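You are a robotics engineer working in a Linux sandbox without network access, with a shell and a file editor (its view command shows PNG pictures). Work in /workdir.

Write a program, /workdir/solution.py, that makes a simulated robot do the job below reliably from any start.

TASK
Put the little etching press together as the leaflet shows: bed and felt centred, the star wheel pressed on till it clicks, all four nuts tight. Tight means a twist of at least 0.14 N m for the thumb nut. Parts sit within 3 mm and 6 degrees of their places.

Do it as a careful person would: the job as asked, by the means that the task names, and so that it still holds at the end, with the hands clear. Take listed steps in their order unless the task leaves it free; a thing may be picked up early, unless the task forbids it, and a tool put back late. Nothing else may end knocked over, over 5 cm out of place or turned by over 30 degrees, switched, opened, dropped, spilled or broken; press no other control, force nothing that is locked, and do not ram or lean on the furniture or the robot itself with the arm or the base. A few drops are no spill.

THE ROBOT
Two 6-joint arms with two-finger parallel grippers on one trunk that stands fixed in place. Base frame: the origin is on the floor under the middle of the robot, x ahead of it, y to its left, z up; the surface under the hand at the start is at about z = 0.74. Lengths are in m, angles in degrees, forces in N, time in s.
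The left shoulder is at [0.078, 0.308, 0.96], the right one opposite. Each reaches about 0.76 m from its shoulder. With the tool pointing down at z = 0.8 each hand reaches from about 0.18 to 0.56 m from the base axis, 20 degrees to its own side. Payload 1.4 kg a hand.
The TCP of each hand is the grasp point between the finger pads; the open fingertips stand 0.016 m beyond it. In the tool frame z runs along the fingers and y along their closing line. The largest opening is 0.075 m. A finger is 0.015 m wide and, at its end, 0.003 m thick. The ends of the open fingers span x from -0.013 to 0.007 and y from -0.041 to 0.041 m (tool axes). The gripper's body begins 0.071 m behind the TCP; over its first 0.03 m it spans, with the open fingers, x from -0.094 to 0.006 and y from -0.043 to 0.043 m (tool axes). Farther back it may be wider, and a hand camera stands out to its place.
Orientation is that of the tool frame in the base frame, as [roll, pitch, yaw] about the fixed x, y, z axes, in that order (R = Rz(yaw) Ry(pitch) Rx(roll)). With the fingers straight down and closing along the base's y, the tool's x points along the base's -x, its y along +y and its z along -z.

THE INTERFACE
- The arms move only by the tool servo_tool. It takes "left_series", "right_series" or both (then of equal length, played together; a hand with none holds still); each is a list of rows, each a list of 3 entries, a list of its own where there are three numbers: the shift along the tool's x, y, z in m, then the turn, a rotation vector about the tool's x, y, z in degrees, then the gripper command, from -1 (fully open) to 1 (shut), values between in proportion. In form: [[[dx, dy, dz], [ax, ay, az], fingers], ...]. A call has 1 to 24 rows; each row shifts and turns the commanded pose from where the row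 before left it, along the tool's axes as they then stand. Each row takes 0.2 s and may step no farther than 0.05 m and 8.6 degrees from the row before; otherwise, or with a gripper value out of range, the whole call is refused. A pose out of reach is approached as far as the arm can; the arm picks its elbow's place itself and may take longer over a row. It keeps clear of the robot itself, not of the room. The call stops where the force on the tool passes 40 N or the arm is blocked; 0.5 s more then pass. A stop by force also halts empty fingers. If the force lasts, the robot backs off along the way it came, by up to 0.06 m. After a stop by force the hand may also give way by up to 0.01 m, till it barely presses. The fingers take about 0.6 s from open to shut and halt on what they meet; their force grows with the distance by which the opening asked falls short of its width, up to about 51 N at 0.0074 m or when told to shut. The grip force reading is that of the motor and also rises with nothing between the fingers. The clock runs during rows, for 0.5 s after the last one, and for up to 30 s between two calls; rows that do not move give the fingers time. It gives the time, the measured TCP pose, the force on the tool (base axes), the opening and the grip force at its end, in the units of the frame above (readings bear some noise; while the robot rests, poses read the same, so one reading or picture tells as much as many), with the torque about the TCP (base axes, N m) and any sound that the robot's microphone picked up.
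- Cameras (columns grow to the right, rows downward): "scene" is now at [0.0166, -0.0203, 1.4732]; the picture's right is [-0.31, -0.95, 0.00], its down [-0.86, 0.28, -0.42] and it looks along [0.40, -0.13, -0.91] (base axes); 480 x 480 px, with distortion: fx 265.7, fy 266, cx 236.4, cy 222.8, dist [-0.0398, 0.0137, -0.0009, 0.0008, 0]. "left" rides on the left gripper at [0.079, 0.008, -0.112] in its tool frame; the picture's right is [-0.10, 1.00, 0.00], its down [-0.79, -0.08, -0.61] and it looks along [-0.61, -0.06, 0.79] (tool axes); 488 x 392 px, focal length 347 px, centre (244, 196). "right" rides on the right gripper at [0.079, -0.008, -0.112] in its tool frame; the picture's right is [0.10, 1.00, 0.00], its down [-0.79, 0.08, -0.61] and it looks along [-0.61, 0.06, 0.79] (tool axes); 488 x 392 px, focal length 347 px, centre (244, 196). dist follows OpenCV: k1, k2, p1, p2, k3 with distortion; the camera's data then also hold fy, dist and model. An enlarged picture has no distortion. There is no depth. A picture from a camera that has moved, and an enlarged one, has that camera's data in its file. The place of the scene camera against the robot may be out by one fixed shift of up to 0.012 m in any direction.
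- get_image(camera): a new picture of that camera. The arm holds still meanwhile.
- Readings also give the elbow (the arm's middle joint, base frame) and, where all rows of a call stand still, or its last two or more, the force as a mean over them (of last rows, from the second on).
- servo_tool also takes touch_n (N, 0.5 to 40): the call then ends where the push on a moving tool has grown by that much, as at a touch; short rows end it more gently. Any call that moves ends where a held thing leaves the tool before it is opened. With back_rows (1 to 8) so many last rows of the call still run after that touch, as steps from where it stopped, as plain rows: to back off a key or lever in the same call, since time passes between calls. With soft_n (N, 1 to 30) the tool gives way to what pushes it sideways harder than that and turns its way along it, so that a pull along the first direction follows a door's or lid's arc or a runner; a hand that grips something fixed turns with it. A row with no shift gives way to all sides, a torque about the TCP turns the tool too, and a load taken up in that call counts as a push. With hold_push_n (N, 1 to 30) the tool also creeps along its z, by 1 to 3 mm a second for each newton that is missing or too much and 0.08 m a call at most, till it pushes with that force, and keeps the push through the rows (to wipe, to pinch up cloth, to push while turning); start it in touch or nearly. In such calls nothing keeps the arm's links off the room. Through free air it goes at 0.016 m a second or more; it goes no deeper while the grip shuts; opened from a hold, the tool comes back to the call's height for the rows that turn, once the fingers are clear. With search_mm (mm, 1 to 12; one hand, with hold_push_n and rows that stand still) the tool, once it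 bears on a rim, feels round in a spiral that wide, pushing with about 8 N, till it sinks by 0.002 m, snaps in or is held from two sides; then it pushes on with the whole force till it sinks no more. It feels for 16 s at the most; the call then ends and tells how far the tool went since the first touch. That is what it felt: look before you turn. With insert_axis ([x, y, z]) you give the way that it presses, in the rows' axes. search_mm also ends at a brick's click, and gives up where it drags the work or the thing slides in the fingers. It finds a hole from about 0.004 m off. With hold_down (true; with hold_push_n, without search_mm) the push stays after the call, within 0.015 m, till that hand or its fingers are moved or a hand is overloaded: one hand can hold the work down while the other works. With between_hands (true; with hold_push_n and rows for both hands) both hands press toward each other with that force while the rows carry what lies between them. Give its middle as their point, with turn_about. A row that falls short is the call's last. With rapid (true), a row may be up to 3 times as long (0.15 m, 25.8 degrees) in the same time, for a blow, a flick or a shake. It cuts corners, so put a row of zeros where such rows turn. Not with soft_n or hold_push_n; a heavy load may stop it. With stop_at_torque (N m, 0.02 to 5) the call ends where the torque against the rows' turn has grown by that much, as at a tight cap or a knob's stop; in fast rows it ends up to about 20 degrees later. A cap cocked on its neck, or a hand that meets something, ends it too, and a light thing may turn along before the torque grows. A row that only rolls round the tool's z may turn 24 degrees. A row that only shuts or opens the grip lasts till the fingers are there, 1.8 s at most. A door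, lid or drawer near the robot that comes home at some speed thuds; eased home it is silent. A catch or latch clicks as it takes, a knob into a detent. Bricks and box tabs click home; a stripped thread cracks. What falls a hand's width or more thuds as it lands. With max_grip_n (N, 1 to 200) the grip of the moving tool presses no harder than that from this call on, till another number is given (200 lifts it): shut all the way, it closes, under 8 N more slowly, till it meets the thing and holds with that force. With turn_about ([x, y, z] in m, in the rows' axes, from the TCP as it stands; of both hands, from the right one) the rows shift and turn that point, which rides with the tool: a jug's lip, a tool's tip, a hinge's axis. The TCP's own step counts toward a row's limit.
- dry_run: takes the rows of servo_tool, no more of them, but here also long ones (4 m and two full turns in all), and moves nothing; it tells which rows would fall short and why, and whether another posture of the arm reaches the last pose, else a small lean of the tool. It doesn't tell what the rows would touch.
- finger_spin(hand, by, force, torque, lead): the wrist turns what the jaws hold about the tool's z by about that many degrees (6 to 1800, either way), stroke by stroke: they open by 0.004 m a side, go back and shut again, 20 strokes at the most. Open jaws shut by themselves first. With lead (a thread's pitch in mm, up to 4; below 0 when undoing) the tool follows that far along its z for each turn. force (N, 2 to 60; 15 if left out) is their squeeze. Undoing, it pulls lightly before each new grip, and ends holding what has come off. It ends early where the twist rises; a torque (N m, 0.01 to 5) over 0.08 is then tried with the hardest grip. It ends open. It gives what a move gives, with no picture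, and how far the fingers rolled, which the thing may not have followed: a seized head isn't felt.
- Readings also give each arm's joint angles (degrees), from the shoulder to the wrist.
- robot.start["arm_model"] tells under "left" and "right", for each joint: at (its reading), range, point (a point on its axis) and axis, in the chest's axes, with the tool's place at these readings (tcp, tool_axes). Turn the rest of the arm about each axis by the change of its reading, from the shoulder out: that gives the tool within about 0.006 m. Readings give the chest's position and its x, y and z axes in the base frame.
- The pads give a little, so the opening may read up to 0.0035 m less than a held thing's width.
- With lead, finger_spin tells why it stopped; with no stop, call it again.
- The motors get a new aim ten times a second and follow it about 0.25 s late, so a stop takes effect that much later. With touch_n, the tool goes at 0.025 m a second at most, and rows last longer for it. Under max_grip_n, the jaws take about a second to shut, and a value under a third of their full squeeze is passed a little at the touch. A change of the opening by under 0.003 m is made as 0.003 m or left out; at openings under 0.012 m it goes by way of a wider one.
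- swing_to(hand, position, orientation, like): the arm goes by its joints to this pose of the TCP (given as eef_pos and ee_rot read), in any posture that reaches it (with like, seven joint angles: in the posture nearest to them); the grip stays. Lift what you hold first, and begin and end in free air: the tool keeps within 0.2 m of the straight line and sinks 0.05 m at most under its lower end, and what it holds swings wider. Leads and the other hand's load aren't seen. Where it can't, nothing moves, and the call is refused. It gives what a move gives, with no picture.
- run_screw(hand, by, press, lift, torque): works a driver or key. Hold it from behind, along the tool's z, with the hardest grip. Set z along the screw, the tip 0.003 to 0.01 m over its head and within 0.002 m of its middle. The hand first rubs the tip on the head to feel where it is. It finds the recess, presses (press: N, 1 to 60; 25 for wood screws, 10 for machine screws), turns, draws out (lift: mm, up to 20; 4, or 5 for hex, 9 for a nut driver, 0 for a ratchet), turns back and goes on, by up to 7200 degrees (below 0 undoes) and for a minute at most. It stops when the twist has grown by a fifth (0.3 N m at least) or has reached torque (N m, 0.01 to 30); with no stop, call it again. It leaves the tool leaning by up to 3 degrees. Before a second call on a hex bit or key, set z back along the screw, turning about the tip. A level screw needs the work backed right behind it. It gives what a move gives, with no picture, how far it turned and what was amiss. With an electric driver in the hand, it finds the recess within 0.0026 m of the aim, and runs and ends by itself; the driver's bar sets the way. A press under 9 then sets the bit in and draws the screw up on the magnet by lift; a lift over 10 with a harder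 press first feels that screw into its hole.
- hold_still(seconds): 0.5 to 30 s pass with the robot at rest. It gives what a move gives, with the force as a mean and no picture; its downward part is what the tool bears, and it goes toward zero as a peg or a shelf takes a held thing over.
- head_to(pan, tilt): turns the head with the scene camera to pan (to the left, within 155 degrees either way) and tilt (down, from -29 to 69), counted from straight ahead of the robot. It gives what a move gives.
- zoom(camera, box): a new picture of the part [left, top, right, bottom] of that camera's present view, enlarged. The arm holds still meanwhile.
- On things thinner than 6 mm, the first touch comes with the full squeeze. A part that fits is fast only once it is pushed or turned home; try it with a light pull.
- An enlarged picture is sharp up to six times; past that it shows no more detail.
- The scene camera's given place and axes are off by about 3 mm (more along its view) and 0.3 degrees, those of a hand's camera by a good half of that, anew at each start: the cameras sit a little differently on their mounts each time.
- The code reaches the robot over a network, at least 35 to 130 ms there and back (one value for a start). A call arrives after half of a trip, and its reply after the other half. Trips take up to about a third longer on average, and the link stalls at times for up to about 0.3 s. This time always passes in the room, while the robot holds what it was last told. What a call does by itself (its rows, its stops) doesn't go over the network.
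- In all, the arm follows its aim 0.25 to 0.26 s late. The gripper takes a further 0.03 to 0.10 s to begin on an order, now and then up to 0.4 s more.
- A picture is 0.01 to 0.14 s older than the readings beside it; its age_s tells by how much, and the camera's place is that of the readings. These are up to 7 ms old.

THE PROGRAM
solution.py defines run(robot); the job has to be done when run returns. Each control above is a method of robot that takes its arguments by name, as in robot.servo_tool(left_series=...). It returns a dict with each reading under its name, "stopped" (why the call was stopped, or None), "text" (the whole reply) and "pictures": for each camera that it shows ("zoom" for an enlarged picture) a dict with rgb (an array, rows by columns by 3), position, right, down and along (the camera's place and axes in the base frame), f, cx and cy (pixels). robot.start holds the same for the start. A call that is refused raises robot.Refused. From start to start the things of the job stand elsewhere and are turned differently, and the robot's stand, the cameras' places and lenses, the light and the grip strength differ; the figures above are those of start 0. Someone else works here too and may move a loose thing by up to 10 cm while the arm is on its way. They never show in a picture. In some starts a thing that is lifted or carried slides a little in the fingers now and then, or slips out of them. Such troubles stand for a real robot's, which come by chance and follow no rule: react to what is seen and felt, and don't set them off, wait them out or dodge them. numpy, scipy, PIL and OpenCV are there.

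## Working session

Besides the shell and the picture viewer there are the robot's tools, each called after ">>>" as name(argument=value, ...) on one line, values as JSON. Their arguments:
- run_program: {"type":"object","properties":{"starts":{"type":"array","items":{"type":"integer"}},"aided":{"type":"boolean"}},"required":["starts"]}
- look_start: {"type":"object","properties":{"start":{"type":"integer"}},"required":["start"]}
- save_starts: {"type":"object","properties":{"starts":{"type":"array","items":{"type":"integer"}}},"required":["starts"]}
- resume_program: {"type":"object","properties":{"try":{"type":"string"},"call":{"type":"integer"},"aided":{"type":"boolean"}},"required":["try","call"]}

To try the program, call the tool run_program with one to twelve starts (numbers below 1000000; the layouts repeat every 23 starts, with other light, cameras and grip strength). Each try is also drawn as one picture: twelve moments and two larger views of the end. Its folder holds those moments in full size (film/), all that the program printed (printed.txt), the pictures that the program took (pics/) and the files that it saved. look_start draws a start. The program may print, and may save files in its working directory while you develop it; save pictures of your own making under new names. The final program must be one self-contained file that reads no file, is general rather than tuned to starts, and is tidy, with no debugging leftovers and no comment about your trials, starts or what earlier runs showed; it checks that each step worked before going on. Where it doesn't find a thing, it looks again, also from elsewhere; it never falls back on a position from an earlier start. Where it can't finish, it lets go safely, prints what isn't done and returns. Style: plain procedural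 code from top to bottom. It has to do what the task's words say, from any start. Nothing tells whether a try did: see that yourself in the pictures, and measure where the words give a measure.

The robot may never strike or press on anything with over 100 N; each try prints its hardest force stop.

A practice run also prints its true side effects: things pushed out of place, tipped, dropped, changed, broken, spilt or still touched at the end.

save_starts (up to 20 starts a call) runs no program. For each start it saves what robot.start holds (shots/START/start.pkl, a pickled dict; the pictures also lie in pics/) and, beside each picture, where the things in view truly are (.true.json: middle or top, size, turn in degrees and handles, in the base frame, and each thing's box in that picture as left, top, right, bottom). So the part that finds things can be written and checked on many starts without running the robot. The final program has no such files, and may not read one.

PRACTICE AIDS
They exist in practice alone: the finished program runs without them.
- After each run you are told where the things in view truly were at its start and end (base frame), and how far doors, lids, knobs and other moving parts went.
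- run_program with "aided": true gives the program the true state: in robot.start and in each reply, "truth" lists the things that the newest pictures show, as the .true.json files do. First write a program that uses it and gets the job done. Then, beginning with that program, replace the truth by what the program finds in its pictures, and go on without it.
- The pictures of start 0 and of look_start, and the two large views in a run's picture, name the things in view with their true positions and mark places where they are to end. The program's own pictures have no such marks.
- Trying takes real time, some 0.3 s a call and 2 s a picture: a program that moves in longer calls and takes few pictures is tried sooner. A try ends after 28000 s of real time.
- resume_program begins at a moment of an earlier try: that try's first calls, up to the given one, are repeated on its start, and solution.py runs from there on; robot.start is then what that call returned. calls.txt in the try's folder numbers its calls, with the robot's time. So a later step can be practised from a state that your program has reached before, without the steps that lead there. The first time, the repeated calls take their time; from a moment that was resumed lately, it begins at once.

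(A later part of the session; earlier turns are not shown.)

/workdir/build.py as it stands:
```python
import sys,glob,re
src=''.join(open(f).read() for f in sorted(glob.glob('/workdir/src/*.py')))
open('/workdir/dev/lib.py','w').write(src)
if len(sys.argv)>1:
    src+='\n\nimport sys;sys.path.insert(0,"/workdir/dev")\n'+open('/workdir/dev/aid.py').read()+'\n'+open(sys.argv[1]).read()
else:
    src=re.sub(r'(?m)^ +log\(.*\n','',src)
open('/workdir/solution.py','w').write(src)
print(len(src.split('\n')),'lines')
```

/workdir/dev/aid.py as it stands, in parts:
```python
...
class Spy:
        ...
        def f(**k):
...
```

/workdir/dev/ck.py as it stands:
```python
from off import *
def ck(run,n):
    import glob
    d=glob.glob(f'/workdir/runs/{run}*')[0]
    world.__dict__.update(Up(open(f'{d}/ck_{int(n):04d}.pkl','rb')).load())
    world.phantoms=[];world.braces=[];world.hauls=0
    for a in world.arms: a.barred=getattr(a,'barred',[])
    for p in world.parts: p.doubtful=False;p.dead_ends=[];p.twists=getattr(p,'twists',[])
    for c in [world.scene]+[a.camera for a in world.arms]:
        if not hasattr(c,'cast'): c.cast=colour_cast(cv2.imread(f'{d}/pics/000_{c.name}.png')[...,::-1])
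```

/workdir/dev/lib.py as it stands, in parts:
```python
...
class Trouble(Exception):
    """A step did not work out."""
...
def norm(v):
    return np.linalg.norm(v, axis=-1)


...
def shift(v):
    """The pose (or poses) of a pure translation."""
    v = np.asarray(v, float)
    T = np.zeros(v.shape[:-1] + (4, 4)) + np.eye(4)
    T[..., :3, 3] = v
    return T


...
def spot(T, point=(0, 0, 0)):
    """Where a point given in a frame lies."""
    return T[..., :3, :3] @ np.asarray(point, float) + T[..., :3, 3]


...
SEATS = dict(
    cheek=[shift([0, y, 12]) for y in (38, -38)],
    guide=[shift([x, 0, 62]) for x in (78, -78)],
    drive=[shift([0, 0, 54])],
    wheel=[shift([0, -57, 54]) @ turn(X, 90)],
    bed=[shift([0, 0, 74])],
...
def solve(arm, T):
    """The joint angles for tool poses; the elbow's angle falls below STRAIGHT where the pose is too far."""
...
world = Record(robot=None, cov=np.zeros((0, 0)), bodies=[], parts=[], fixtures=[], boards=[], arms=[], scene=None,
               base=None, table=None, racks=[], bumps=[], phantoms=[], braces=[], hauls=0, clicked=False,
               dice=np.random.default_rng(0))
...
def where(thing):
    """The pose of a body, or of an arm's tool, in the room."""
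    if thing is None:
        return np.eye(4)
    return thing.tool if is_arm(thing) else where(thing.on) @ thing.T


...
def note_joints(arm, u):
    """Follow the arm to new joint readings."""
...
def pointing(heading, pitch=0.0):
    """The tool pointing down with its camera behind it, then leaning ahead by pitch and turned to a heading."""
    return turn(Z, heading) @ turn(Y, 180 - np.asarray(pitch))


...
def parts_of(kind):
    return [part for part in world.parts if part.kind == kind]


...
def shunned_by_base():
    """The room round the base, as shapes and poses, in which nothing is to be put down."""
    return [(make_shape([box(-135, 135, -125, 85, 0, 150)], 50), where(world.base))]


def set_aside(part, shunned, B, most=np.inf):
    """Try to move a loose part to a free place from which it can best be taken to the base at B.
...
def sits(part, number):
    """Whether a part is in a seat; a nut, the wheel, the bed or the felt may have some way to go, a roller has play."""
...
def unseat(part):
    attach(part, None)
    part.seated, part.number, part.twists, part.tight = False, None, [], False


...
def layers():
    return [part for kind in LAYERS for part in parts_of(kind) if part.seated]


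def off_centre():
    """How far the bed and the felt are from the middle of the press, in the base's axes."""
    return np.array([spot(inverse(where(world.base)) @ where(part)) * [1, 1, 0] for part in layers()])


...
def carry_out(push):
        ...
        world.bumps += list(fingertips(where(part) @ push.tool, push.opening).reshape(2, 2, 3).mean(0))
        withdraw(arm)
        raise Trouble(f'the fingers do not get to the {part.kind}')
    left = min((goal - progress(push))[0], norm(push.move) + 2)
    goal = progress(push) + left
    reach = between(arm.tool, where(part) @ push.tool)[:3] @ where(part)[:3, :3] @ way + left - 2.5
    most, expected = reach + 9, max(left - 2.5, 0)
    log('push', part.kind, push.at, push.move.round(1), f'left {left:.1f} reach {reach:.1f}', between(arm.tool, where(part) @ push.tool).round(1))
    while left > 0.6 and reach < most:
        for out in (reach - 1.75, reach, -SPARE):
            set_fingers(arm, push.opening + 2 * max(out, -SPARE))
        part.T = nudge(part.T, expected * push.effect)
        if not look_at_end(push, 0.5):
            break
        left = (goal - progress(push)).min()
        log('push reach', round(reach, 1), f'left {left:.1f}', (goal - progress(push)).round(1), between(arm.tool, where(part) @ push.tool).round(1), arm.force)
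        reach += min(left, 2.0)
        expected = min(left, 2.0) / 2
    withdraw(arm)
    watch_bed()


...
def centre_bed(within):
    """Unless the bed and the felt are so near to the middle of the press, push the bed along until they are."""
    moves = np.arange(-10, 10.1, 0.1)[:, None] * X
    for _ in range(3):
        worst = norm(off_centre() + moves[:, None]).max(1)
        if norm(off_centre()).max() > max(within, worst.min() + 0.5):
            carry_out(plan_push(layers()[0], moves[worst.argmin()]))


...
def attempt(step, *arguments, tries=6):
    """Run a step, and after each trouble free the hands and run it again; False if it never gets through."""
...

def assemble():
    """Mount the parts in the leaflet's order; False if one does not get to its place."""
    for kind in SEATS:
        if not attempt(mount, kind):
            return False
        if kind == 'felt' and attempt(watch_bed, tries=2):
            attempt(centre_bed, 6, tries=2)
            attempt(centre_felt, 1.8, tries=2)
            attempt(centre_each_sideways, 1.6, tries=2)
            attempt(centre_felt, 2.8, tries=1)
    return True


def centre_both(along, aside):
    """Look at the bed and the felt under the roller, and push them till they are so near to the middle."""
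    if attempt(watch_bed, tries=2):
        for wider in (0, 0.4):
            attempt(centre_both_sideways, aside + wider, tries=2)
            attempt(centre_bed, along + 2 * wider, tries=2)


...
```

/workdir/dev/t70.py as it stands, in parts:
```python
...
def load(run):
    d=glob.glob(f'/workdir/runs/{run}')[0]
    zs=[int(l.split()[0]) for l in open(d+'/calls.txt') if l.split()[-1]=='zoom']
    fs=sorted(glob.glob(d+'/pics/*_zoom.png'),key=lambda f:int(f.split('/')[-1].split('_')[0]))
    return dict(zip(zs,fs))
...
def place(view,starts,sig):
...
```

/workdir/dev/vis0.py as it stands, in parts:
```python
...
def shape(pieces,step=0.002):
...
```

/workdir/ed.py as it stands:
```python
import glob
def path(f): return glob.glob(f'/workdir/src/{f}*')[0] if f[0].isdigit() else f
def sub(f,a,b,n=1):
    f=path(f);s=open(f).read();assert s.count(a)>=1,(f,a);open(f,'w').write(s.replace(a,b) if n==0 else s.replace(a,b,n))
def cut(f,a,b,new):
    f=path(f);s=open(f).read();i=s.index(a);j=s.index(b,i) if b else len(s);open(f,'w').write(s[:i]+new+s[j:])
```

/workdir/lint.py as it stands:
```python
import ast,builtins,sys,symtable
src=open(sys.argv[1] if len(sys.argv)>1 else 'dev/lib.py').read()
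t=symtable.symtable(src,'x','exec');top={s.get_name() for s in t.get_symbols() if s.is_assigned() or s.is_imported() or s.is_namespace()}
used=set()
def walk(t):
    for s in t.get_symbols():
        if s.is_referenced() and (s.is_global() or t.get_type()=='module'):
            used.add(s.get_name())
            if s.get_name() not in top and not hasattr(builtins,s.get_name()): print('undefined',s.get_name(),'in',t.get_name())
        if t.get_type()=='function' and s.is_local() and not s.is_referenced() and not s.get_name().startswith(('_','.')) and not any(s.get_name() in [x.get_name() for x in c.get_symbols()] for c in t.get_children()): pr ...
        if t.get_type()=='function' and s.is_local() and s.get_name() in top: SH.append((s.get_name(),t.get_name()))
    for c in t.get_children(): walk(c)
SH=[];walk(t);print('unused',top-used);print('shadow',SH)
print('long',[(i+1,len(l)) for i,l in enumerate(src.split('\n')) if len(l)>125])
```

```bash
cd /workdir; for b in 040 041 042 043 044 045 046 047 049 050 051; do n=$(ls -d runs/${b}_* 2>/dev/null | wc -l); [ $n -gt 0 ] && echo $b $n $(stat -c %y $(ls -d runs/${b}_* | head -1)/solution.py | cut -c9-19) $(stat -c %y $(ls -d runs/${b}_* | head -1)| cut -c9-19) $(for r in runs/${b}_*; do tail -1 $r/calls.txt | cut -d' ' -f1; done); done; grep -n "^def " src/72* src/75*; sed -n '/^def stow/,/^def /p;/^def get_at/,/^def /p' src/7*.py; sed -n '/^def direct_picks/,/^def /p' src/7*.py; cat dev/t63.py | head -40; cat dev/x_go.py
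```

```text
040 6 29 05:16:02 29 06:18:16 1388 1498 1342 1348 489 640
042 6 29 07:46:01 29 09:05:32 1601 1772 1677 1568 1810 1976
043 2 29 09:47:54 29 10:05:01 547 604
044 6 29 10:09:43 29 11:26:59 1718 2268 1639 520 322 509
045 2 29 12:16:53 29 12:20:46 97 133
046 6 29 12:27:57 29 13:54:06 1593 1724 1660 3050 1375 1816
047 6 29 14:34:34 29 16:16:47 1946 1708 1758 1801 1910 1589
049 6 29 16:44:00 29 18:27:01 2485 1507 1736 1297 1863 1485
050 6 29 18:41:23 29 19:12:06 688 1833 1791 1799 1328 1749
051 6 29 20:20:56 29 21:43:43 1849 1496 1662 1818 1506 1573
src/72_stance.py:5:def stands_safely(poses, margin):
src/72_stance.py:9:def base_room(poses, things, wheel):
src/72_stance.py:17:def stances():
src/72_stance.py:29:def stance_costs(kind, number, poses):
src/72_stance.py:51:def mounted():
src/72_stance.py:55:def open_seats(kind):
src/72_stance.py:61:def handles():
src/72_stance.py:72:def yaw_of(T):
src/72_stance.py:76:def carry_costs(poses):
src/72_stance.py:90:def job_costs(poses):
src/72_stance.py:95:def better_stances(places, costs, gain):
src/72_stance.py:113:def fallen(part, poses):
src/72_stance.py:120:def free_places(part, shunned):
src/72_stance.py:144:def lying_costs(arm, kind, places, index, B=None):
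src/72_stance.py:161:def onward_costs(part, places, B):
src/72_stance.py:177:def place_plan(arm, part, hold, width, places, onward):
src/72_stance.py:188:def detour_picks(part, places, onward):
src/75_skills.py:8:def lifted(T, height):
src/75_skills.py:12:def use(arm):
src/75_skills.py:18:def hover_above(arm, tool, opening, least=20):
src/75_skills.py:30:def opening_for(arm, tool, width):
src/75_skills.py:40:def note_bump(arm, opening):
src/75_skills.py:45:def come_down(arm, goal):
src/75_skills.py:56:def back_off(part, pick):
src/75_skills.py:64:def reach_for(part, pick):
src/75_skills.py:105:def grip(part, pick):
src/75_skills.py:128:def let_go(arm, onto, spare=8):
src/75_skills.py:137:def withdraw(arm):
src/75_skills.py:147:def take(part, pick):
src/75_skills.py:158:def put_down(arm, T):
src/75_skills.py:174:def shunned_by_base():
src/75_skills.py:179:def set_aside(part, shunned, B, most=np.inf):
src/75_skills.py:199:def put_away(arm, places, onward):
src/75_skills.py:205:def stow(arm):
src/75_skills.py:213:def loose_parts():
src/75_skills.py:217:def take_costs(part, places):
src/75_skills.py:223:def descent(opening, tools):
src/75_skills.py:228:def open_picks(part, B):
src/75_skills.py:237:def hooks(part):
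src/75_skills.py:267:def draw_nearer(part, hook):
src/75_skills.py:287:def lying_in(room):
src/75_skills.py:293:def work_free(part, shunned, B, waiting):
src/75_skills.py:318:def get_at(parts, shunned, B):
def stow(arm):
    """Put the load down where it can best be taken up again."""
    places = free_places(arm.load, shunned_by_base())
    if not len(places):
        return put_down(arm, arm.load.source)
    put_away(arm, places, onward_costs(arm.load, places, where(world.base)))


def loose_parts():
def get_at(parts, shunned, B):
    """Do the next thing toward setting one of some parts aside; if there is none, have them looked for anew."""
    if not any(work_free(part, shunned, B, []) for part in parts):
        world.bumps = []
        world.phantoms += [spot(where(part)) for part in parts if part.doubtful]
        for part in parts:
            part.found = False
        raise Trouble(f'no way to take the {parts[0].kind}')
def direct_picks(part, number, enough):
    """About so many ways for each arm to take a part straight to a seat, the best first."""
    B, T = where(world.base), where(part)
    found = [pick for arm in world.arms for pick in picks(arm, part, T, seat_costs(arm, part.kind, number, B), enough)]
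    return sorted(found, key=lambda pick: pick.cost)


@functools.cache
def braces():
from rb import *
for run in ('049_start45','049_start50','049_start51','049_start54','049_start63','047_start56','047_start59'):
    d,fs,cam=pics(run)
    cen=[int(l[1:].split()[0]) for l in open(d+'/printed.txt') if ' centre [' in l][:1]
    cks=sorted(int(f[-8:-4]) for f in glob.glob(d+'/ck_*.pkl'))
    for n,(name,*kinds) in sorted(cam.items()):
        if 'bed' not in kinds or 'base' not in kinds or n not in fs or not -9<n-cen[0]<=0: continue
        c=max(k for k in cks if k<=cen[0]);ck(run,c)
        if not parts_of('felt')[0].seated or n<=c: continue
        v=view_of(fs[n],name)
        bed,felt=parts_of('bed')[0],parts_of('felt')[0]
        unseat(felt);felt.found=False
        for p in [world.base]+parts_of('cheek'): sight(p,v)
        loosen(bed,LAYER_PLAY);ok=sight(bed,v)
        print(run,n,name,ok,round(bed.last.score,2),round(bed.last.amount),seat_miss(bed,SEATS['bed'][0]).round(1))
import traceback,resource
_adv=advance
def advance(kind):
    if os.path.exists('/workdir/dev/until.txt') and kind in open('/workdir/dev/until.txt').read().split():
        log('UNTIL');sys.stdout.flush();raise SystemExit
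    _adv(kind);save(kind)
_screw=screw
def screw(n,d):
    log('screw',n,d);_screw(n,d);save('screw')
_fh=free_hands
def free_hands():
    save('trouble?');_fh()
_T=Trouble.__init__
def _init(s,*a):
    _T(s,*a)
    if 'look from' not in a[0]: log('TROUBLE',*a,[f.name for f in traceback.extract_stack()[-5:-1]])
Trouble.__init__=_init
_attempt=attempt
def attempt(step,*a,**k):
    def f(*a):
        try: step(*a)
        except Trouble: raise
        except Exception: log('EXCEPTION');traceback.print_exc(limit=-4,file=sys.stdout);raise
    return _attempt(f,*a,**k)
_gr=get_ready
def get_ready():
    if getattr(world,'calls0',0): return
    _gr();log(world.red,[spot(b.T) for b in world.boards],[p.kind for p in missing()]);save()
_wake,_lp,_pb=wake,list_parts,place_base
def wake(robot):
    if not restore(robot): _wake(Spy(robot));_lp()
def list_parts(): pass
def place_base():
    if not mounted(): _pb()
_run=run
def run(robot):
    _run(robot);save('end')
    log('END',[(q.kind,seat_miss(q,SEATS[q.kind][q.number]).round(1)[:3].tolist()) for q in mounted()])
    log(f'cpu {time.process_time():.0f} rss {resource.getrusage(0).ru_maxrss/1e3:.0f}')
```

```bash
cd /workdir; sed -n '/^def reach_for/,/^def let_go/p;/^def shunned_by_base/,/^def stow/p;/^def lying_in/,/^def get_at/p' src/75*; sed -n '/^def detour_picks/,$p' src/72*; cat dev/rb.py | head -40; for r in 049_start45 049_start63 047_start56; do grep -n "saved\|ck " runs/$r/printed.txt | head -3; ls runs/$r/ck_* | wc -l; done
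```

```text
def reach_for(part, pick):
    """Bring the open fingers round a part; False if it is not where it was expected."""
    arm, planned = pick.arm, where(part)

    def target():
        return (where(part) if part is world.base else nearest_twin(part.kind, where(part), planned)) @ pick.hold

    use(arm)
    opening = opening_for(arm, target(), pick.span)
    set_fingers(arm, opening)
    travel(arm, hover_above(arm, target(), opening))
    if part is not world.base:
        loosen(part, six((2, 1), (1, 2)))
    if not look(arm.camera, [part]):
        if not (go_to_see(arm, part) and look(arm.camera, [part])):
            part.found = part.seated
            search(zoom(arm.camera, np.zeros(2), arm.camera.size), [part], 0.66)
            world.phantoms.append(spot(planned))
            return False
        travel(arm, hover_above(arm, target(), opening))
    if not alike(part.kind, where(part), planned, 14, 12) or leeway(arm, target()) < 0:
        return False
    poses = shift(np.arange(8, spot(arm.tool)[2] - spot(target())[2] + 9, 2.)[:, None] * Z) @ target()
    room = clearance(gripper_shape(round(pick.width - 4)), poses, [(part.shape, where(part))], 5)
    over = 8 + 2 * (np.flatnonzero(room < 4).max(initial=-1) + 1)
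    run_up = plan_run_up(arm, target(), Z)
    if not come_down(arm, lifted(target(), over + 14)):
        return back_off(part, pick)
    arrive(arm, lifted(target(), over + 4), run_up)
    look(arm.camera, [part])
    for _ in range(3):
        if arrive(arm, lifted(target(), over - 2), run_up) < 1:
            break
    if feel_toward(arm, target(), 3):
        return back_off(part, pick)
    steer(arm, target(), 1.8, 1)
    pick.closing = (target() @ inverse(pick.hold) @ pick.square)[:3, 1]
    pick.middle = spot(target() @ inverse(pick.hold) @ pick.square, PINCH)
    return True


def grip(part, pick):
    """Take hold of a part; False if that did not work."""
    arm = pick.arm
    if not reach_for(part, pick):
        return False
    opening = arm.opening
    set_fingers(arm, 0, max_grip_n=SQUEEZE.get(part.kind, 200))
    # The bed is only 2 mm wider than the felt, and must not be lifted with it.
    if not -7 < arm.opening - pick.width < (0.7 if part.kind == 'felt' else 3):
        note_bump(arm, opening)
        set_fingers(arm, opening)
        slide(arm, hover_above(arm, arm.tool, opening))
        loosen(part, six((5, 1), (3, 10)))
        return False
    attach(part, arm)
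    arm.load, arm.width, arm.gripped = part, pick.width, arm.opening
    if part is not world.base:
        middle = spot(inverse(arm.tool), pick.middle)
        part.T = shift(middle * [1, 0, 1]) @ turn(swing(arm.tool[:3, :3].T @ pick.closing, Y)) @ shift(-middle) @ part.T
    loosen(part, np.array([0.8, 1.2, 0.8, 2, 2, 2]))
    return True


def let_go(arm, onto, spare=8):
def shunned_by_base():
    """The room round the base, as shapes and poses, in which nothing is to be put down."""
    return [(make_shape([box(-135, 135, -125, 85, 0, 150)], 50), where(world.base))]


def set_aside(part, shunned, B, most=np.inf):
    """Try to move a loose part to a free place from which it can best be taken to the base at B.

    False if there is no way to do so that costs less than most.
    """
    places = free_places(part, shunned)
    if not len(places):
        return False
    part.dead_ends.append(where(part))
    onward = onward_costs(part, places, B)
    best = Record(cost=most, pick=None)
    for pick in detour_picks(part, places, onward)[:16]:
        plan = place_plan(pick.arm, part, pick.square, pick.width, places, onward) if pick.cost < best.cost - 3 else None
        if plan and max(pick.cost, pick.own + plan.cost) < best.cost:
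            best = Record(cost=max(pick.cost, pick.own + plan.cost), pick=pick)
    if best.pick and take(part, best.pick):
        put_away(best.pick.arm, places, onward)
    return bool(best.pick)


def put_away(arm, places, onward):
    """Put the load down at the best of the places, or else where it came from."""
    plan = place_plan(arm, arm.load, inverse(arm.load.T), arm.width, places, onward)
    put_down(arm, plan.T if plan else arm.load.source)


def stow(arm):
def lying_in(room):
    """The loose parts that lie in a room, which is given as shapes with their poses."""
    return [part for part in loose_parts()
            if any(apart(shape, poses, part.shape, where(part), 5).min() < 3 for shape, poses in room)]


def work_free(part, shunned, B, waiting):
    """Set a part aside or draw it nearer, or first one that hinders this and is not waiting; False if nothing works."""
    far = part.kind in RAISED and take_costs(part, where(part)[None])[0] > 4
    if set_aside(part, shunned, B, 55 if far else NO_WAY):
        return True
    plans, tried = hooks(part) if far else open_picks(part, B), list(waiting)
    for plan in plans:
        plan.hinderers = [neighbour for neighbour in lying_in(plan.room) if neighbour is not part]
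        plan.cost += sum(30 if neighbour in waiting else 10 for neighbour in plan.hinderers)
    plans.sort(key=lambda plan: plan.cost)
    for plan in itertools.takewhile(lambda plan: plan.hinderers, plans):
        for neighbour in plan.hinderers:
            if neighbour not in tried and len(waiting) < 2:
                tried.append(neighbour)
                needed = [(shape, T) for shape, poses in plan.room for T in poses]
                if work_free(neighbour, shunned + needed, B, waiting + [part]):
                    return True
    free = [plan for plan in plans if far and not plan.hinderers]
    if not free and set_aside(part, shunned, B):
        return True
    if far and plans:
        draw_nearer(part, (free or plans)[0])
    return far and bool(plans)


def get_at(parts, shunned, B):
def detour_picks(part, places, onward):
    """The ways to take a part to one of the places, the best first.

    Where the part would lie on its side or head, the onward cost is lowered to that of turning it further from there.
    """
    options, T = grasps(part.kind), where(part)
    tools = (T @ symmetries(part.kind))[:, None] @ options.poses
    near = np.min([reach_cost(arm, tools).min(0) for arm in world.arms], axis=0)
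    index = cheapest(np.minimum(near, 30) + options.costs, 8000 // len(symmetries(part.kind)))
    index = np.unique([*index, *(pick.index for arm in world.arms for pick in picks(arm, part, T, options.costs, 40))])
    chance = world.dice.random(len(places))
    awkward = places[:, 2, 2] < 0.5
    some = [cheapest(np.where(awkward | (side * spot(places)[:, 1] < 0), np.inf, onward + 8 * chance), 130)
            for side in SIGNS]
    some = np.concatenate(some + [cheapest(np.where(awkward, chance, np.inf), 150)])
    tables = np.array([lying_costs(arm, part.kind, places[some], index) for arm in world.arms])
    for _ in range(3):
        after = (tables + onward[some, None]).min(1) + options.costs[index]
        further = 12 + (tables + after[:, None]).min((0, 2))
        onward[some] = np.where(awkward[some], np.minimum(onward[some], further), onward[some])
    costs = np.full((2, len(options.costs)), np.inf)
    costs[:, index] = after
    found = [pick for arm, row in zip(world.arms, costs) for pick in picks(arm, part, T, row)]
    return sorted(found, key=lambda pick: pick.cost)
import sys,re,glob,json,copy
from ck import *
def pics(run):
    d=glob.glob(f'/workdir/runs/{run}*')[0]
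    zs=[int(l.split()[0]) for l in open(d+'/calls.txt') if l.split()[-1]=='zoom']
    fs=sorted(glob.glob(d+'/pics/*_zoom.json'),key=lambda f:int(f.split('/')[-1].split('_')[0]))
    assert len(zs)==len(fs),(len(zs),len(fs))
    cam={}
    for l in open(d+'/printed.txt'):
        m=re.match(r'\[(\d+) t\d+\]\s+see (\w+) (\w+)',l)
        if m: cam.setdefault(int(m.group(1)),[m.group(2)]).append(m.group(3))
    return d,dict(zip(zs,fs)),cam
def view_of(f,name):
    p=json.load(open(f));p['rgb']=cv2.imread(f[:-4]+'png')[...,::-1].copy()
    camera=world.scene if name=='scene' else [a for a in world.arms if a.name==name][0].camera
    if camera.on is not None:
        for a in world.arms:
            if a is not camera.on: note_joints(a,solve(a,shift([200,500*a.side,1010])@pointing(40*a.side,10)))
        note_joints(camera.on,solve(camera.on,camera_reading(p)@inverse(camera.given)))
    else:
        for a in world.arms: note_joints(a,solve(a,shift([200,500*a.side,1010])@pointing(40*a.side,10)))
    return make_view(camera,p['rgb'],p['f'],(p['cx'],p['cy']))
if __name__=='__main__':
  for run in sys.argv[1:]:
    d,fs,cam=pics(run);print('==',run)
    cen=[int(l[1:].split()[0]) for l in open(d+'/printed.txt') if ' centre [' in l or "release 0 [('felt" in l]
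    cks=sorted(int(f[-8:-4]) for f in glob.glob(d+'/ck_*.pkl'));ims=[]
    for n,(name,*kinds) in sorted(cam.items()):
        if n<cks[0] or 'felt' not in kinds or 'base' not in kinds or n not in fs: continue
        if not any(-9<n-k<=0 for k in cen): continue
        c=max(k for k in cks if k<n)
        ck(run,c)
        if not all(parts_of(k)[0].seated for k in LAYERS):
            c=min(k for k in cks if k>=n);ck(run,c)
            if c-n>8 or not all(parts_of(k)[0].seated for k in LAYERS): continue
        v=view_of(fs[n],name)
        for p in [world.base]+parts_of('cheek'): sight(p,v)
        s=f'{n} {name:5s} base {world.base.last.score:.2f}/{world.base.last.amount:.0f}'
        for k in LAYERS:
            p=parts_of(k)[0];restart(p,where(world.base)@SEATS[k][0],np.array([4,1.2,.1,.1,.1,.8]),world.base)
16:[15 t7] register block q0.80 [477. 277. 763.   0.  -0.  12.] 
18:[15 t7] register block q0.79 [445. 194. 763.  -0.  -0.  90.] 
38:[26 t54]    see right block True 0.71 n61 s1.3 [ 5.2 11.5 -7.6  0.  -0.1 -0.6] 
44
13:[14 t6] register block q0.82 [411. 237. 763.   0.  -0.  22.] 
18:[14 t6] register block q0.77 [479. 247. 763.   0.  -0. 171.] 
1077:[583 t1020]    see left block True 0.74 n512 s2.1 [ 1.4 -1.7 -4.1 -0.3 -0.2 -0.6] 
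41
16:[16 t7] register block q0.81 [503. 311. 763.   0.  -0.  77.] 
17:[16 t7] register block q0.80 [512. 222. 763.  -0.  -0.  -2.] 
38:[28 t52]    see right block True 0.75 n82 s1.4 [ 1.7  4.3 -2.6 -0.   0.  -1. ] 
44
```

```bash
cd /workdir; python3 - <<'E'
from ed import *
cut('90','def assemble():','def centre_both(along','''def centre_layers():
    """Look at the bed and the felt while they lie free, and push them to the middle."""
    if attempt(watch_bed, tries=2):
        attempt(centre_bed, 6, tries=2)
        attempt(centre_felt, 1.8, tries=2)
        attempt(centre_each_sideways, 1.6, tries=2)
        attempt(centre_felt, 2.8, tries=1)


def lift_off(part):
    """Take a part out of the press again and set it aside."""
    unseat(part)
    if part.found and sits(part, 0):
        set_aside(part, shunned_by_base(), where(world.base))
    if not part.found or sits(part, 0):
        raise Trouble(f'the {part.kind} is not set aside')


def assemble():
    """Mount the parts in the leaflet's order; False if one does not get to its place."""
    for kind in SEATS:
        if not attempt(mount, kind):
            return False
        if kind == 'felt':
            centre_layers()
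        if kind == 'top' and attempt(watch_bed, tries=2) and abs(spot(layers()[1].T)[0]) > 4:
            # The felt has slid along the bed, and cannot be pushed back while the roller lies on it.
            if attempt(lift_off, parts_of('top')[0], tries=2):
                centre_layers()
            if not attempt(mount, kind):
                return False
    return True


''')
sub('88','''        if norm(off_centre()).max() > max(within, worst.min() + 0.5):
''','''        now = norm(off_centre()).max()
        if now > max(within, worst.min() + (0.5 if now < 2.6 else 0.25)):
''')
sub('88','while left > 0.6 and reach < most:','while left > min(0.6, norm(push.move) / 2) and reach < most:')
sub('88','reach += min(left, 2.0)\n','reach += np.clip(left, 0.6, 2.0)\n')
E
python3 build.py; python3 lint.py solution.py | grep -v "unused local\|shadow"; diff solution.py dev/solution_051_clean.py
cat > dev/t71.py <<'E'
from ck import *
import glob,time,sys
import lib
for run in sys.argv[1:]:
    d=glob.glob(f'/workdir/runs/{run}')[0]
    for c in sorted(int(f[-8:-4]) for f in glob.glob(d+'/ck_*.pkl')):
        ck(run,c)
        if parts_of('top')[0].seated: break
    for a in world.arms: note_joints(a,solve(a,shift([200,500*a.side,1010])@pointing(40*a.side,10)))
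    got=[]
    def take(part,pick): got.append((pick.arm.name,round(pick.cost,1),pick.width)); return False
    lib.take=take
    t=time.time()
    try: lib.lift_off(parts_of('top')[0])
    except Trouble as e: print(run,c,e,got,round(time.time()-t,1))
E
cd dev; cat ck.py | head -20; (timeout 100 python3 t71.py 049_start45 049_start63 047_start56 & timeout 100 python3 t71.py 049_start50 049_start54 047_start59; wait) 2>&1 | tail -20
```

```text
3626 lines
unused {'run'}
long []
3458c3458
<     while left > min(0.6, norm(push.move) / 2) and reach < most:
---
>     while left > 0.6 and reach < most:
3465c3465
<         reach += np.clip(left, 0.6, 2.0)
---
>         reach += min(left, 2.0)
3502,3503c3502
<         now = norm(off_centre()).max()
<         if now > max(within, worst.min() + (0.5 if now < 2.6 else 0.25)):
---
>         if norm(off_centre()).max() > max(within, worst.min() + 0.5):
3558,3575d3556
< def centre_layers():
<     """Look at the bed and the felt while they lie free, and push them to the middle."""
<     if attempt(watch_bed, tries=2):
<         attempt(centre_bed, 6, tries=2)
<         attempt(centre_felt, 1.8, tries=2)
<         attempt(centre_each_sideways, 1.6, tries=2)
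<         attempt(centre_felt, 2.8, tries=1)
< 
< 
< def lift_off(part):
<     """Take a part out of the press again and set it aside."""
<     unseat(part)
<     if part.found and sits(part, 0):
<         set_aside(part, shunned_by_base(), where(world.base))
<     if not part.found or sits(part, 0):
<         raise Trouble(f'the {part.kind} is not set aside')
< 
< 
3581,3588c3562,3566
<         if kind == 'felt':
<             centre_layers()
<         if kind == 'top' and attempt(watch_bed, tries=2) and abs(spot(layers()[1].T)[0]) > 4:
<             # The felt has slid along the bed, and cannot be pushed back while the roller lies on it.
<             if attempt(lift_off, parts_of('top')[0], tries=2):
<                 centre_layers()
<             if not attempt(mount, kind):
<                 return False
---
>         if kind == 'felt' and attempt(watch_bed, tries=2):
>             attempt(centre_bed, 6, tries=2)
>             attempt(centre_felt, 1.8, tries=2)
>             attempt(centre_each_sideways, 1.6, tries=2)
>             attempt(centre_felt, 2.8, tries=1)
from off import *
def ck(run,n):
    import glob
    d=glob.glob(f'/workdir/runs/{run}*')[0]
    world.__dict__.update(Up(open(f'{d}/ck_{int(n):04d}.pkl','rb')).load())
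    world.phantoms=[];world.braces=[];world.hauls=0
    for a in world.arms: a.barred=getattr(a,'barred',[])
    for p in world.parts: p.doubtful=False;p.dead_ends=[];p.twists=getattr(p,'twists',[])
    for c in [world.scene]+[a.camera for a in world.arms]:
        if not hasattr(c,'cast'): c.cast=colour_cast(cv2.imread(f'{d}/pics/000_{c.name}.png')[...,::-1])
049_start50 643 the top is not set aside [('left', np.float64(5.8), np.int64(30))] 10.4
049_start54 574 the top is not set aside [('left', np.float64(5.6), np.int64(30))] 6.8
047_start59 573 the top is not set aside [('left', np.float64(6.4), np.int64(30))] 7.9
049_start45 611 the top is not set aside [('left', np.float64(6.4), np.int64(30))] 12.0
049_start63 577 the top is not set aside [('right', np.float64(6.3), np.int64(30))] 7.1
047_start56 664 the top is not set aside [('left', np.float64(5.5), np.int64(30))] 6.4
```

```bash
cd /workdir; cp solution.py dev/solution_052_clean.py; cp -r src src_052; python3 -c "import solution"
```

```text
(no output)
```

>>> run_program(starts=[64,68,69,70])

```text
start 64: the program ran to its end; ended at 2857 s after 1538 calls; force stops 0; side effects: none; picture: runs/052_start64/film.png
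truly, at the start (base frame, m): press base middle [0.543, 0.081, 0.817], turned -179.0 degrees; side cheek middle [0.655, 0.37, 0.805], turned -90.0 degrees; pressure block middle [0.504, 0.417, 0.763], turned -28.0 degrees; bridge bar middle [0.575, 0.37, 0.762], turned -90.0 degrees; guide roller middle [0.5, 0.28, 0.756], turned -90.0 degrees; side cheek middle [0.655, 0.26, 0.805], turned -90.0 degrees; pressure block middle [0.495, 0.34, 0.763], turned -90.0 degrees; bridge bar middle [0.575, 0.26, 0.762], turned -90.0 degrees; guide roller middle [0.5, 0.228, 0.756], turned -90.0 degrees; long drive roller middle [0.467, -0.131, 0.764], turned -91.0 degrees; black top roller middle [0.477, -0.194, 0.764], turned -91.0 degrees; press bed middle [0.649, -0.215, 0.762], turned -91.0 degrees; press felt middle [0.566, -0.243, 0.759], turned -91.0 degrees; star wheel middle [0.455, -0.28, 0.765], turned -46.0 degrees; thumb nut middle [0.392, 0.37, 0.756], turned -166.0 degrees; thumb nut middle [0.537, 0.329, 0.756], turned -64.0 degrees
truly, at the end (base frame, m): press base middle [0.447, 0.117, 0.817], turned -1.0 degrees; side cheek middle [0.447, 0.078, 0.812], turned 179.0 degrees; pressure block middle [0.446, 0.078, 0.862], turned -1.0 degrees; bridge bar middle [0.446, 0.078, 0.881], turned 179.0 degrees; guide roller middle [0.369, 0.119, 0.806], turned 179.0 degrees; side cheek middle [0.448, 0.155, 0.812], turned 179.0 degrees; pressure block middle [0.448, 0.156, 0.862], turned 179.0 degrees; bridge bar middle [0.447, 0.155, 0.881], turned 179.0 degrees; guide roller middle [0.525, 0.115, 0.806], turned -1.0 degrees; long drive roller middle [0.447, 0.106, 0.798], turned -1.0 degrees; black top roller middle [0.448, 0.116, 0.842], turned -1.0 degrees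; press bed middle [0.448, 0.118, 0.818], turned 179.0 degrees; press felt middle [0.447, 0.116, 0.825], turned -1.0 degrees; star wheel middle [0.446, 0.044, 0.798], turned -1.0 degrees; thumb nut middle [0.476, 0.154, 0.895], turned 180.0 degrees; thumb nut middle [0.419, 0.079, 0.894], turned -163.0 degrees
The press is put together; the nuts took twists of 0.37, 0.34, 0.32, 0.29 N m.

start 68: the program ran to its end; ended at 2987 s after 1533 calls; force stops 0; side effects: none; picture: runs/052_start68/film.png
truly, at the start (base frame, m): press base middle [0.403, -0.158, 0.817], turned 6.0 degrees; side cheek middle [0.605, 0.22, 0.805], turned -90.0 degrees; pressure block middle [0.477, 0.274, 0.763], turned -168.0 degrees; bridge bar middle [0.521, 0.236, 0.76], turned -91.0 degrees; guide roller middle [0.45, 0.13, 0.756], turned -90.0 degrees; side cheek middle [0.605, 0.11, 0.805], turned -90.0 degrees; pressure block middle [0.445, 0.19, 0.763], turned -90.0 degrees; bridge bar middle [0.525, 0.11, 0.762], turned -90.0 degrees; guide roller middle [0.45, 0.078, 0.756], turned -90.0 degrees; long drive roller middle [0.418, -0.286, 0.764], turned -90.0 degrees; black top roller middle [0.43, -0.348, 0.764], turned -90.0 degrees; press bed middle [0.602, -0.365, 0.762], turned -90.0 degrees; press felt middle [0.52, -0.395, 0.759], turned -90.0 degrees; star wheel middle [0.396, -0.462, 0.765], turned 174.0 degrees; thumb nut middle [0.421, 0.267, 0.756], turned 32.0 degrees; thumb nut middle [0.368, 0.194, 0.756], turned -90.0 degrees
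truly, at the end (base frame, m): press base middle [0.425, -0.018, 0.817], turned -1.0 degrees; side cheek middle [0.426, 0.021, 0.812], turned 179.0 degrees; pressure block middle [0.427, 0.02, 0.862], turned 179.0 degrees; bridge bar middle [0.425, 0.02, 0.881], turned -1.0 degrees; guide roller middle [0.504, -0.018, 0.806], turned -1.0 degrees; side cheek middle [0.425, -0.056, 0.812], turned 179.0 degrees; pressure block middle [0.425, -0.057, 0.862], turned -1.0 degrees; bridge bar middle [0.425, -0.057, 0.881], turned -1.0 degrees; guide roller middle [0.348, -0.016, 0.806], turned 179.0 degrees; long drive roller middle [0.426, -0.029, 0.798], turned -1.0 degrees; black top roller middle [0.425, -0.019, 0.842], turned -1.0 degrees; press bed middle [0.427, -0.019, 0.818], turned -1.0 degrees; press felt middle [0.425, -0.017, 0.825], turned 179.0 degrees; star wheel middle [0.425, -0.092, 0.798], turned 179.0 degrees; thumb nut middle [0.398, 0.02, 0.895], turned -122.0 degrees; thumb nut middle [0.396, -0.056, 0.895], turned 179.0 degrees
The press is put together; the nuts took twists of 0.33, 0.30, 0.31, 0.33 N m.

start 69: the program ran to its end; ended at 2774 s after 1470 calls; force stops 0; side effects: none; picture: runs/052_start69/film.png
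truly, at the start (base frame, m): press base middle [0.382, -0.159, 0.817], turned -4.0 degrees; side cheek middle [0.555, 0.17, 0.805], turned -90.0 degrees; pressure block middle [0.381, 0.218, 0.763], turned 144.0 degrees; bridge bar middle [0.475, 0.17, 0.762], turned -90.0 degrees; guide roller middle [0.4, 0.08, 0.756], turned -90.0 degrees; side cheek middle [0.555, 0.06, 0.805], turned -90.0 degrees; pressure block middle [0.295, 0.095, 0.763], turned -94.0 degrees; bridge bar middle [0.475, 0.06, 0.762], turned -90.0 degrees; guide roller middle [0.4, 0.028, 0.756], turned -90.0 degrees; long drive roller middle [0.38, -0.327, 0.764], turned -93.0 degrees; black top roller middle [0.389, -0.389, 0.764], turned -93.0 degrees; press bed middle [0.56, -0.415, 0.762], turned -93.0 degrees; press felt middle [0.476, -0.441, 0.759], turned -93.0 degrees; thumb nut middle [0.297, 0.223, 0.756], turned 25.0 degrees; thumb nut middle [0.295, 0.171, 0.756], turned -135.0 degrees; thumb nut middle [0.477, 0.244, 0.749], turned -13.0 degrees
truly, at the end (base frame, m): press base middle [0.357, -0.078, 0.817], turned -1.0 degrees; side cheek middle [0.358, -0.039, 0.812], turned 180.0 degrees; pressure block middle [0.357, -0.116, 0.862], turned 179.0 degrees; bridge bar middle [0.357, -0.116, 0.881], turned -1.0 degrees; guide roller middle [0.28, -0.077, 0.806], turned 179.0 degrees; side cheek middle [0.357, -0.115, 0.812], turned 179.0 degrees; pressure block middle [0.358, -0.039, 0.862], turned 180.0 degrees; bridge bar middle [0.357, -0.04, 0.881], turned -1.0 degrees; guide roller middle [0.436, -0.078, 0.806], turned -1.0 degrees; long drive roller middle [0.358, -0.088, 0.798], turned -1.0 degrees; black top roller middle [0.358, -0.077, 0.842], turned -1.0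 degrees; press bed middle [0.357, -0.079, 0.818], turned 0.0 degrees; press felt middle [0.357, -0.077, 0.825], turned -1.0 degrees; star wheel middle [0.357, -0.15, 0.798], turned -1.0 degrees; thumb nut middle [0.329, -0.116, 0.895], turned 88.0 degrees; thumb nut middle [0.385, -0.116, 0.895], turned 32.0 degrees
Trouble: the nut slipped out of the right hand
Trouble: the drive has turned too far in the fingers
Trouble: the nut slipped out of the right hand
The press is put together; the nuts took twists of 0.30, 0.27, 0.32, 0.33 N m.

start 70: the program ran to its end; ended at 2496 s after 1297 calls; force stops 0; side effects: none; picture: runs/052_start70/film.png
truly, at the start (base frame, m): press base middle [0.46, -0.132, 0.817], turned -164.0 degrees; side cheek middle [0.555, 0.22, 0.805], turned -90.0 degrees; pressure block middle [0.418, 0.247, 0.763], turned 62.0 degrees; bridge bar middle [0.475, 0.22, 0.762], turned -90.0 degrees; guide roller middle [0.4, 0.13, 0.756], turned -90.0 degrees; side cheek middle [0.555, 0.11, 0.805], turned -90.0 degrees; pressure block middle [0.379, 0.194, 0.763], turned -86.0 degrees; bridge bar middle [0.475, 0.11, 0.762], turned -90.0 degrees; guide roller middle [0.4, 0.078, 0.756], turned -90.0 degrees; long drive roller middle [0.362, -0.271, 0.764], turned -93.0 degrees; black top roller middle [0.37, -0.334, 0.764], turned -93.0 degrees; press bed middle [0.541, -0.36, 0.762], turned -93.0 degrees; press felt middle [0.457, -0.386, 0.759], turned -93.0 degrees; star wheel middle [0.346, -0.42, 0.765], turned -48.0 degrees; thumb nut middle [0.326, 0.201, 0.756], turned 40.0 degrees; thumb nut middle [0.431, 0.191, 0.756], turned -91.0 degrees
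truly, at the end (base frame, m): press base middle [0.357, -0.093, 0.817], turned -163.0 degrees; side cheek middle [0.347, -0.055, 0.812], turned -164.0 degrees; pressure block middle [0.346, -0.055, 0.862], turned -164.0 degrees; bridge bar middle [0.368, -0.129, 0.881], turned 17.0 degrees; guide roller middle [0.432, -0.07, 0.806], turned -163.0 degrees; side cheek middle [0.368, -0.13, 0.812], turned -164.0 degrees; pressure block middle [0.368, -0.129, 0.862], turned -164.0 degrees; bridge bar middle [0.347, -0.056, 0.881], turned -163.0 degrees; guide roller middle [0.282, -0.114, 0.806], turned -163.0 degrees; long drive roller middle [0.354, -0.081, 0.798], turned -164.0 degrees; black top roller middle [0.357, -0.093, 0.842], turned 16.0 degrees; press bed middle [0.357, -0.091, 0.818], turned 15.0 degrees; press felt middle [0.358, -0.091, 0.825], turned 15.0 degrees; star wheel middle [0.337, -0.02, 0.798], turned -164.0 degrees; thumb nut middle [0.319, -0.064, 0.895], turned 138.0 degrees; thumb nut middle [0.373, -0.048, 0.895], turned 16.0 degrees
Trouble: the left hand cannot hold the press down
The press is put together; the nuts took twists of 0.30, 0.31, 0.29, 0.26 N m.
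```

```bash
cd /workdir; python3 - <<'E'
import glob,cv2,numpy as np
rows=[]
for run in ('052_start64','052_start68','052_start69','052_start70'):
    d='runs/'+run
    fs=sorted(glob.glob(d+'/pics/*_zoom.png'),key=lambda f:int(f.split('/')[-1].split('_')[0]))[-6:]
    ims=[cv2.imread(f) for f in fs]
    hd=max(i for i,m in enumerate(ims) if m.shape[0]!=480); sc=max(i for i,m in enumerate(ims[:hd]) if m.shape[0]==480)
    film=cv2.imread(d+'/film.png')[600:1000,120:520]
    out=[cv2.resize(film,(480,480)),ims[sc],cv2.resize(ims[hd],(598,480))]
    M=np.hstack(out); cv2.putText(M,run,(4,24),0,.8,(0,255,255),2); rows.append(M)
cv2.imwrite('/tmp/e.png',np.vstack(rows))
E
```

```text
(no output)
```

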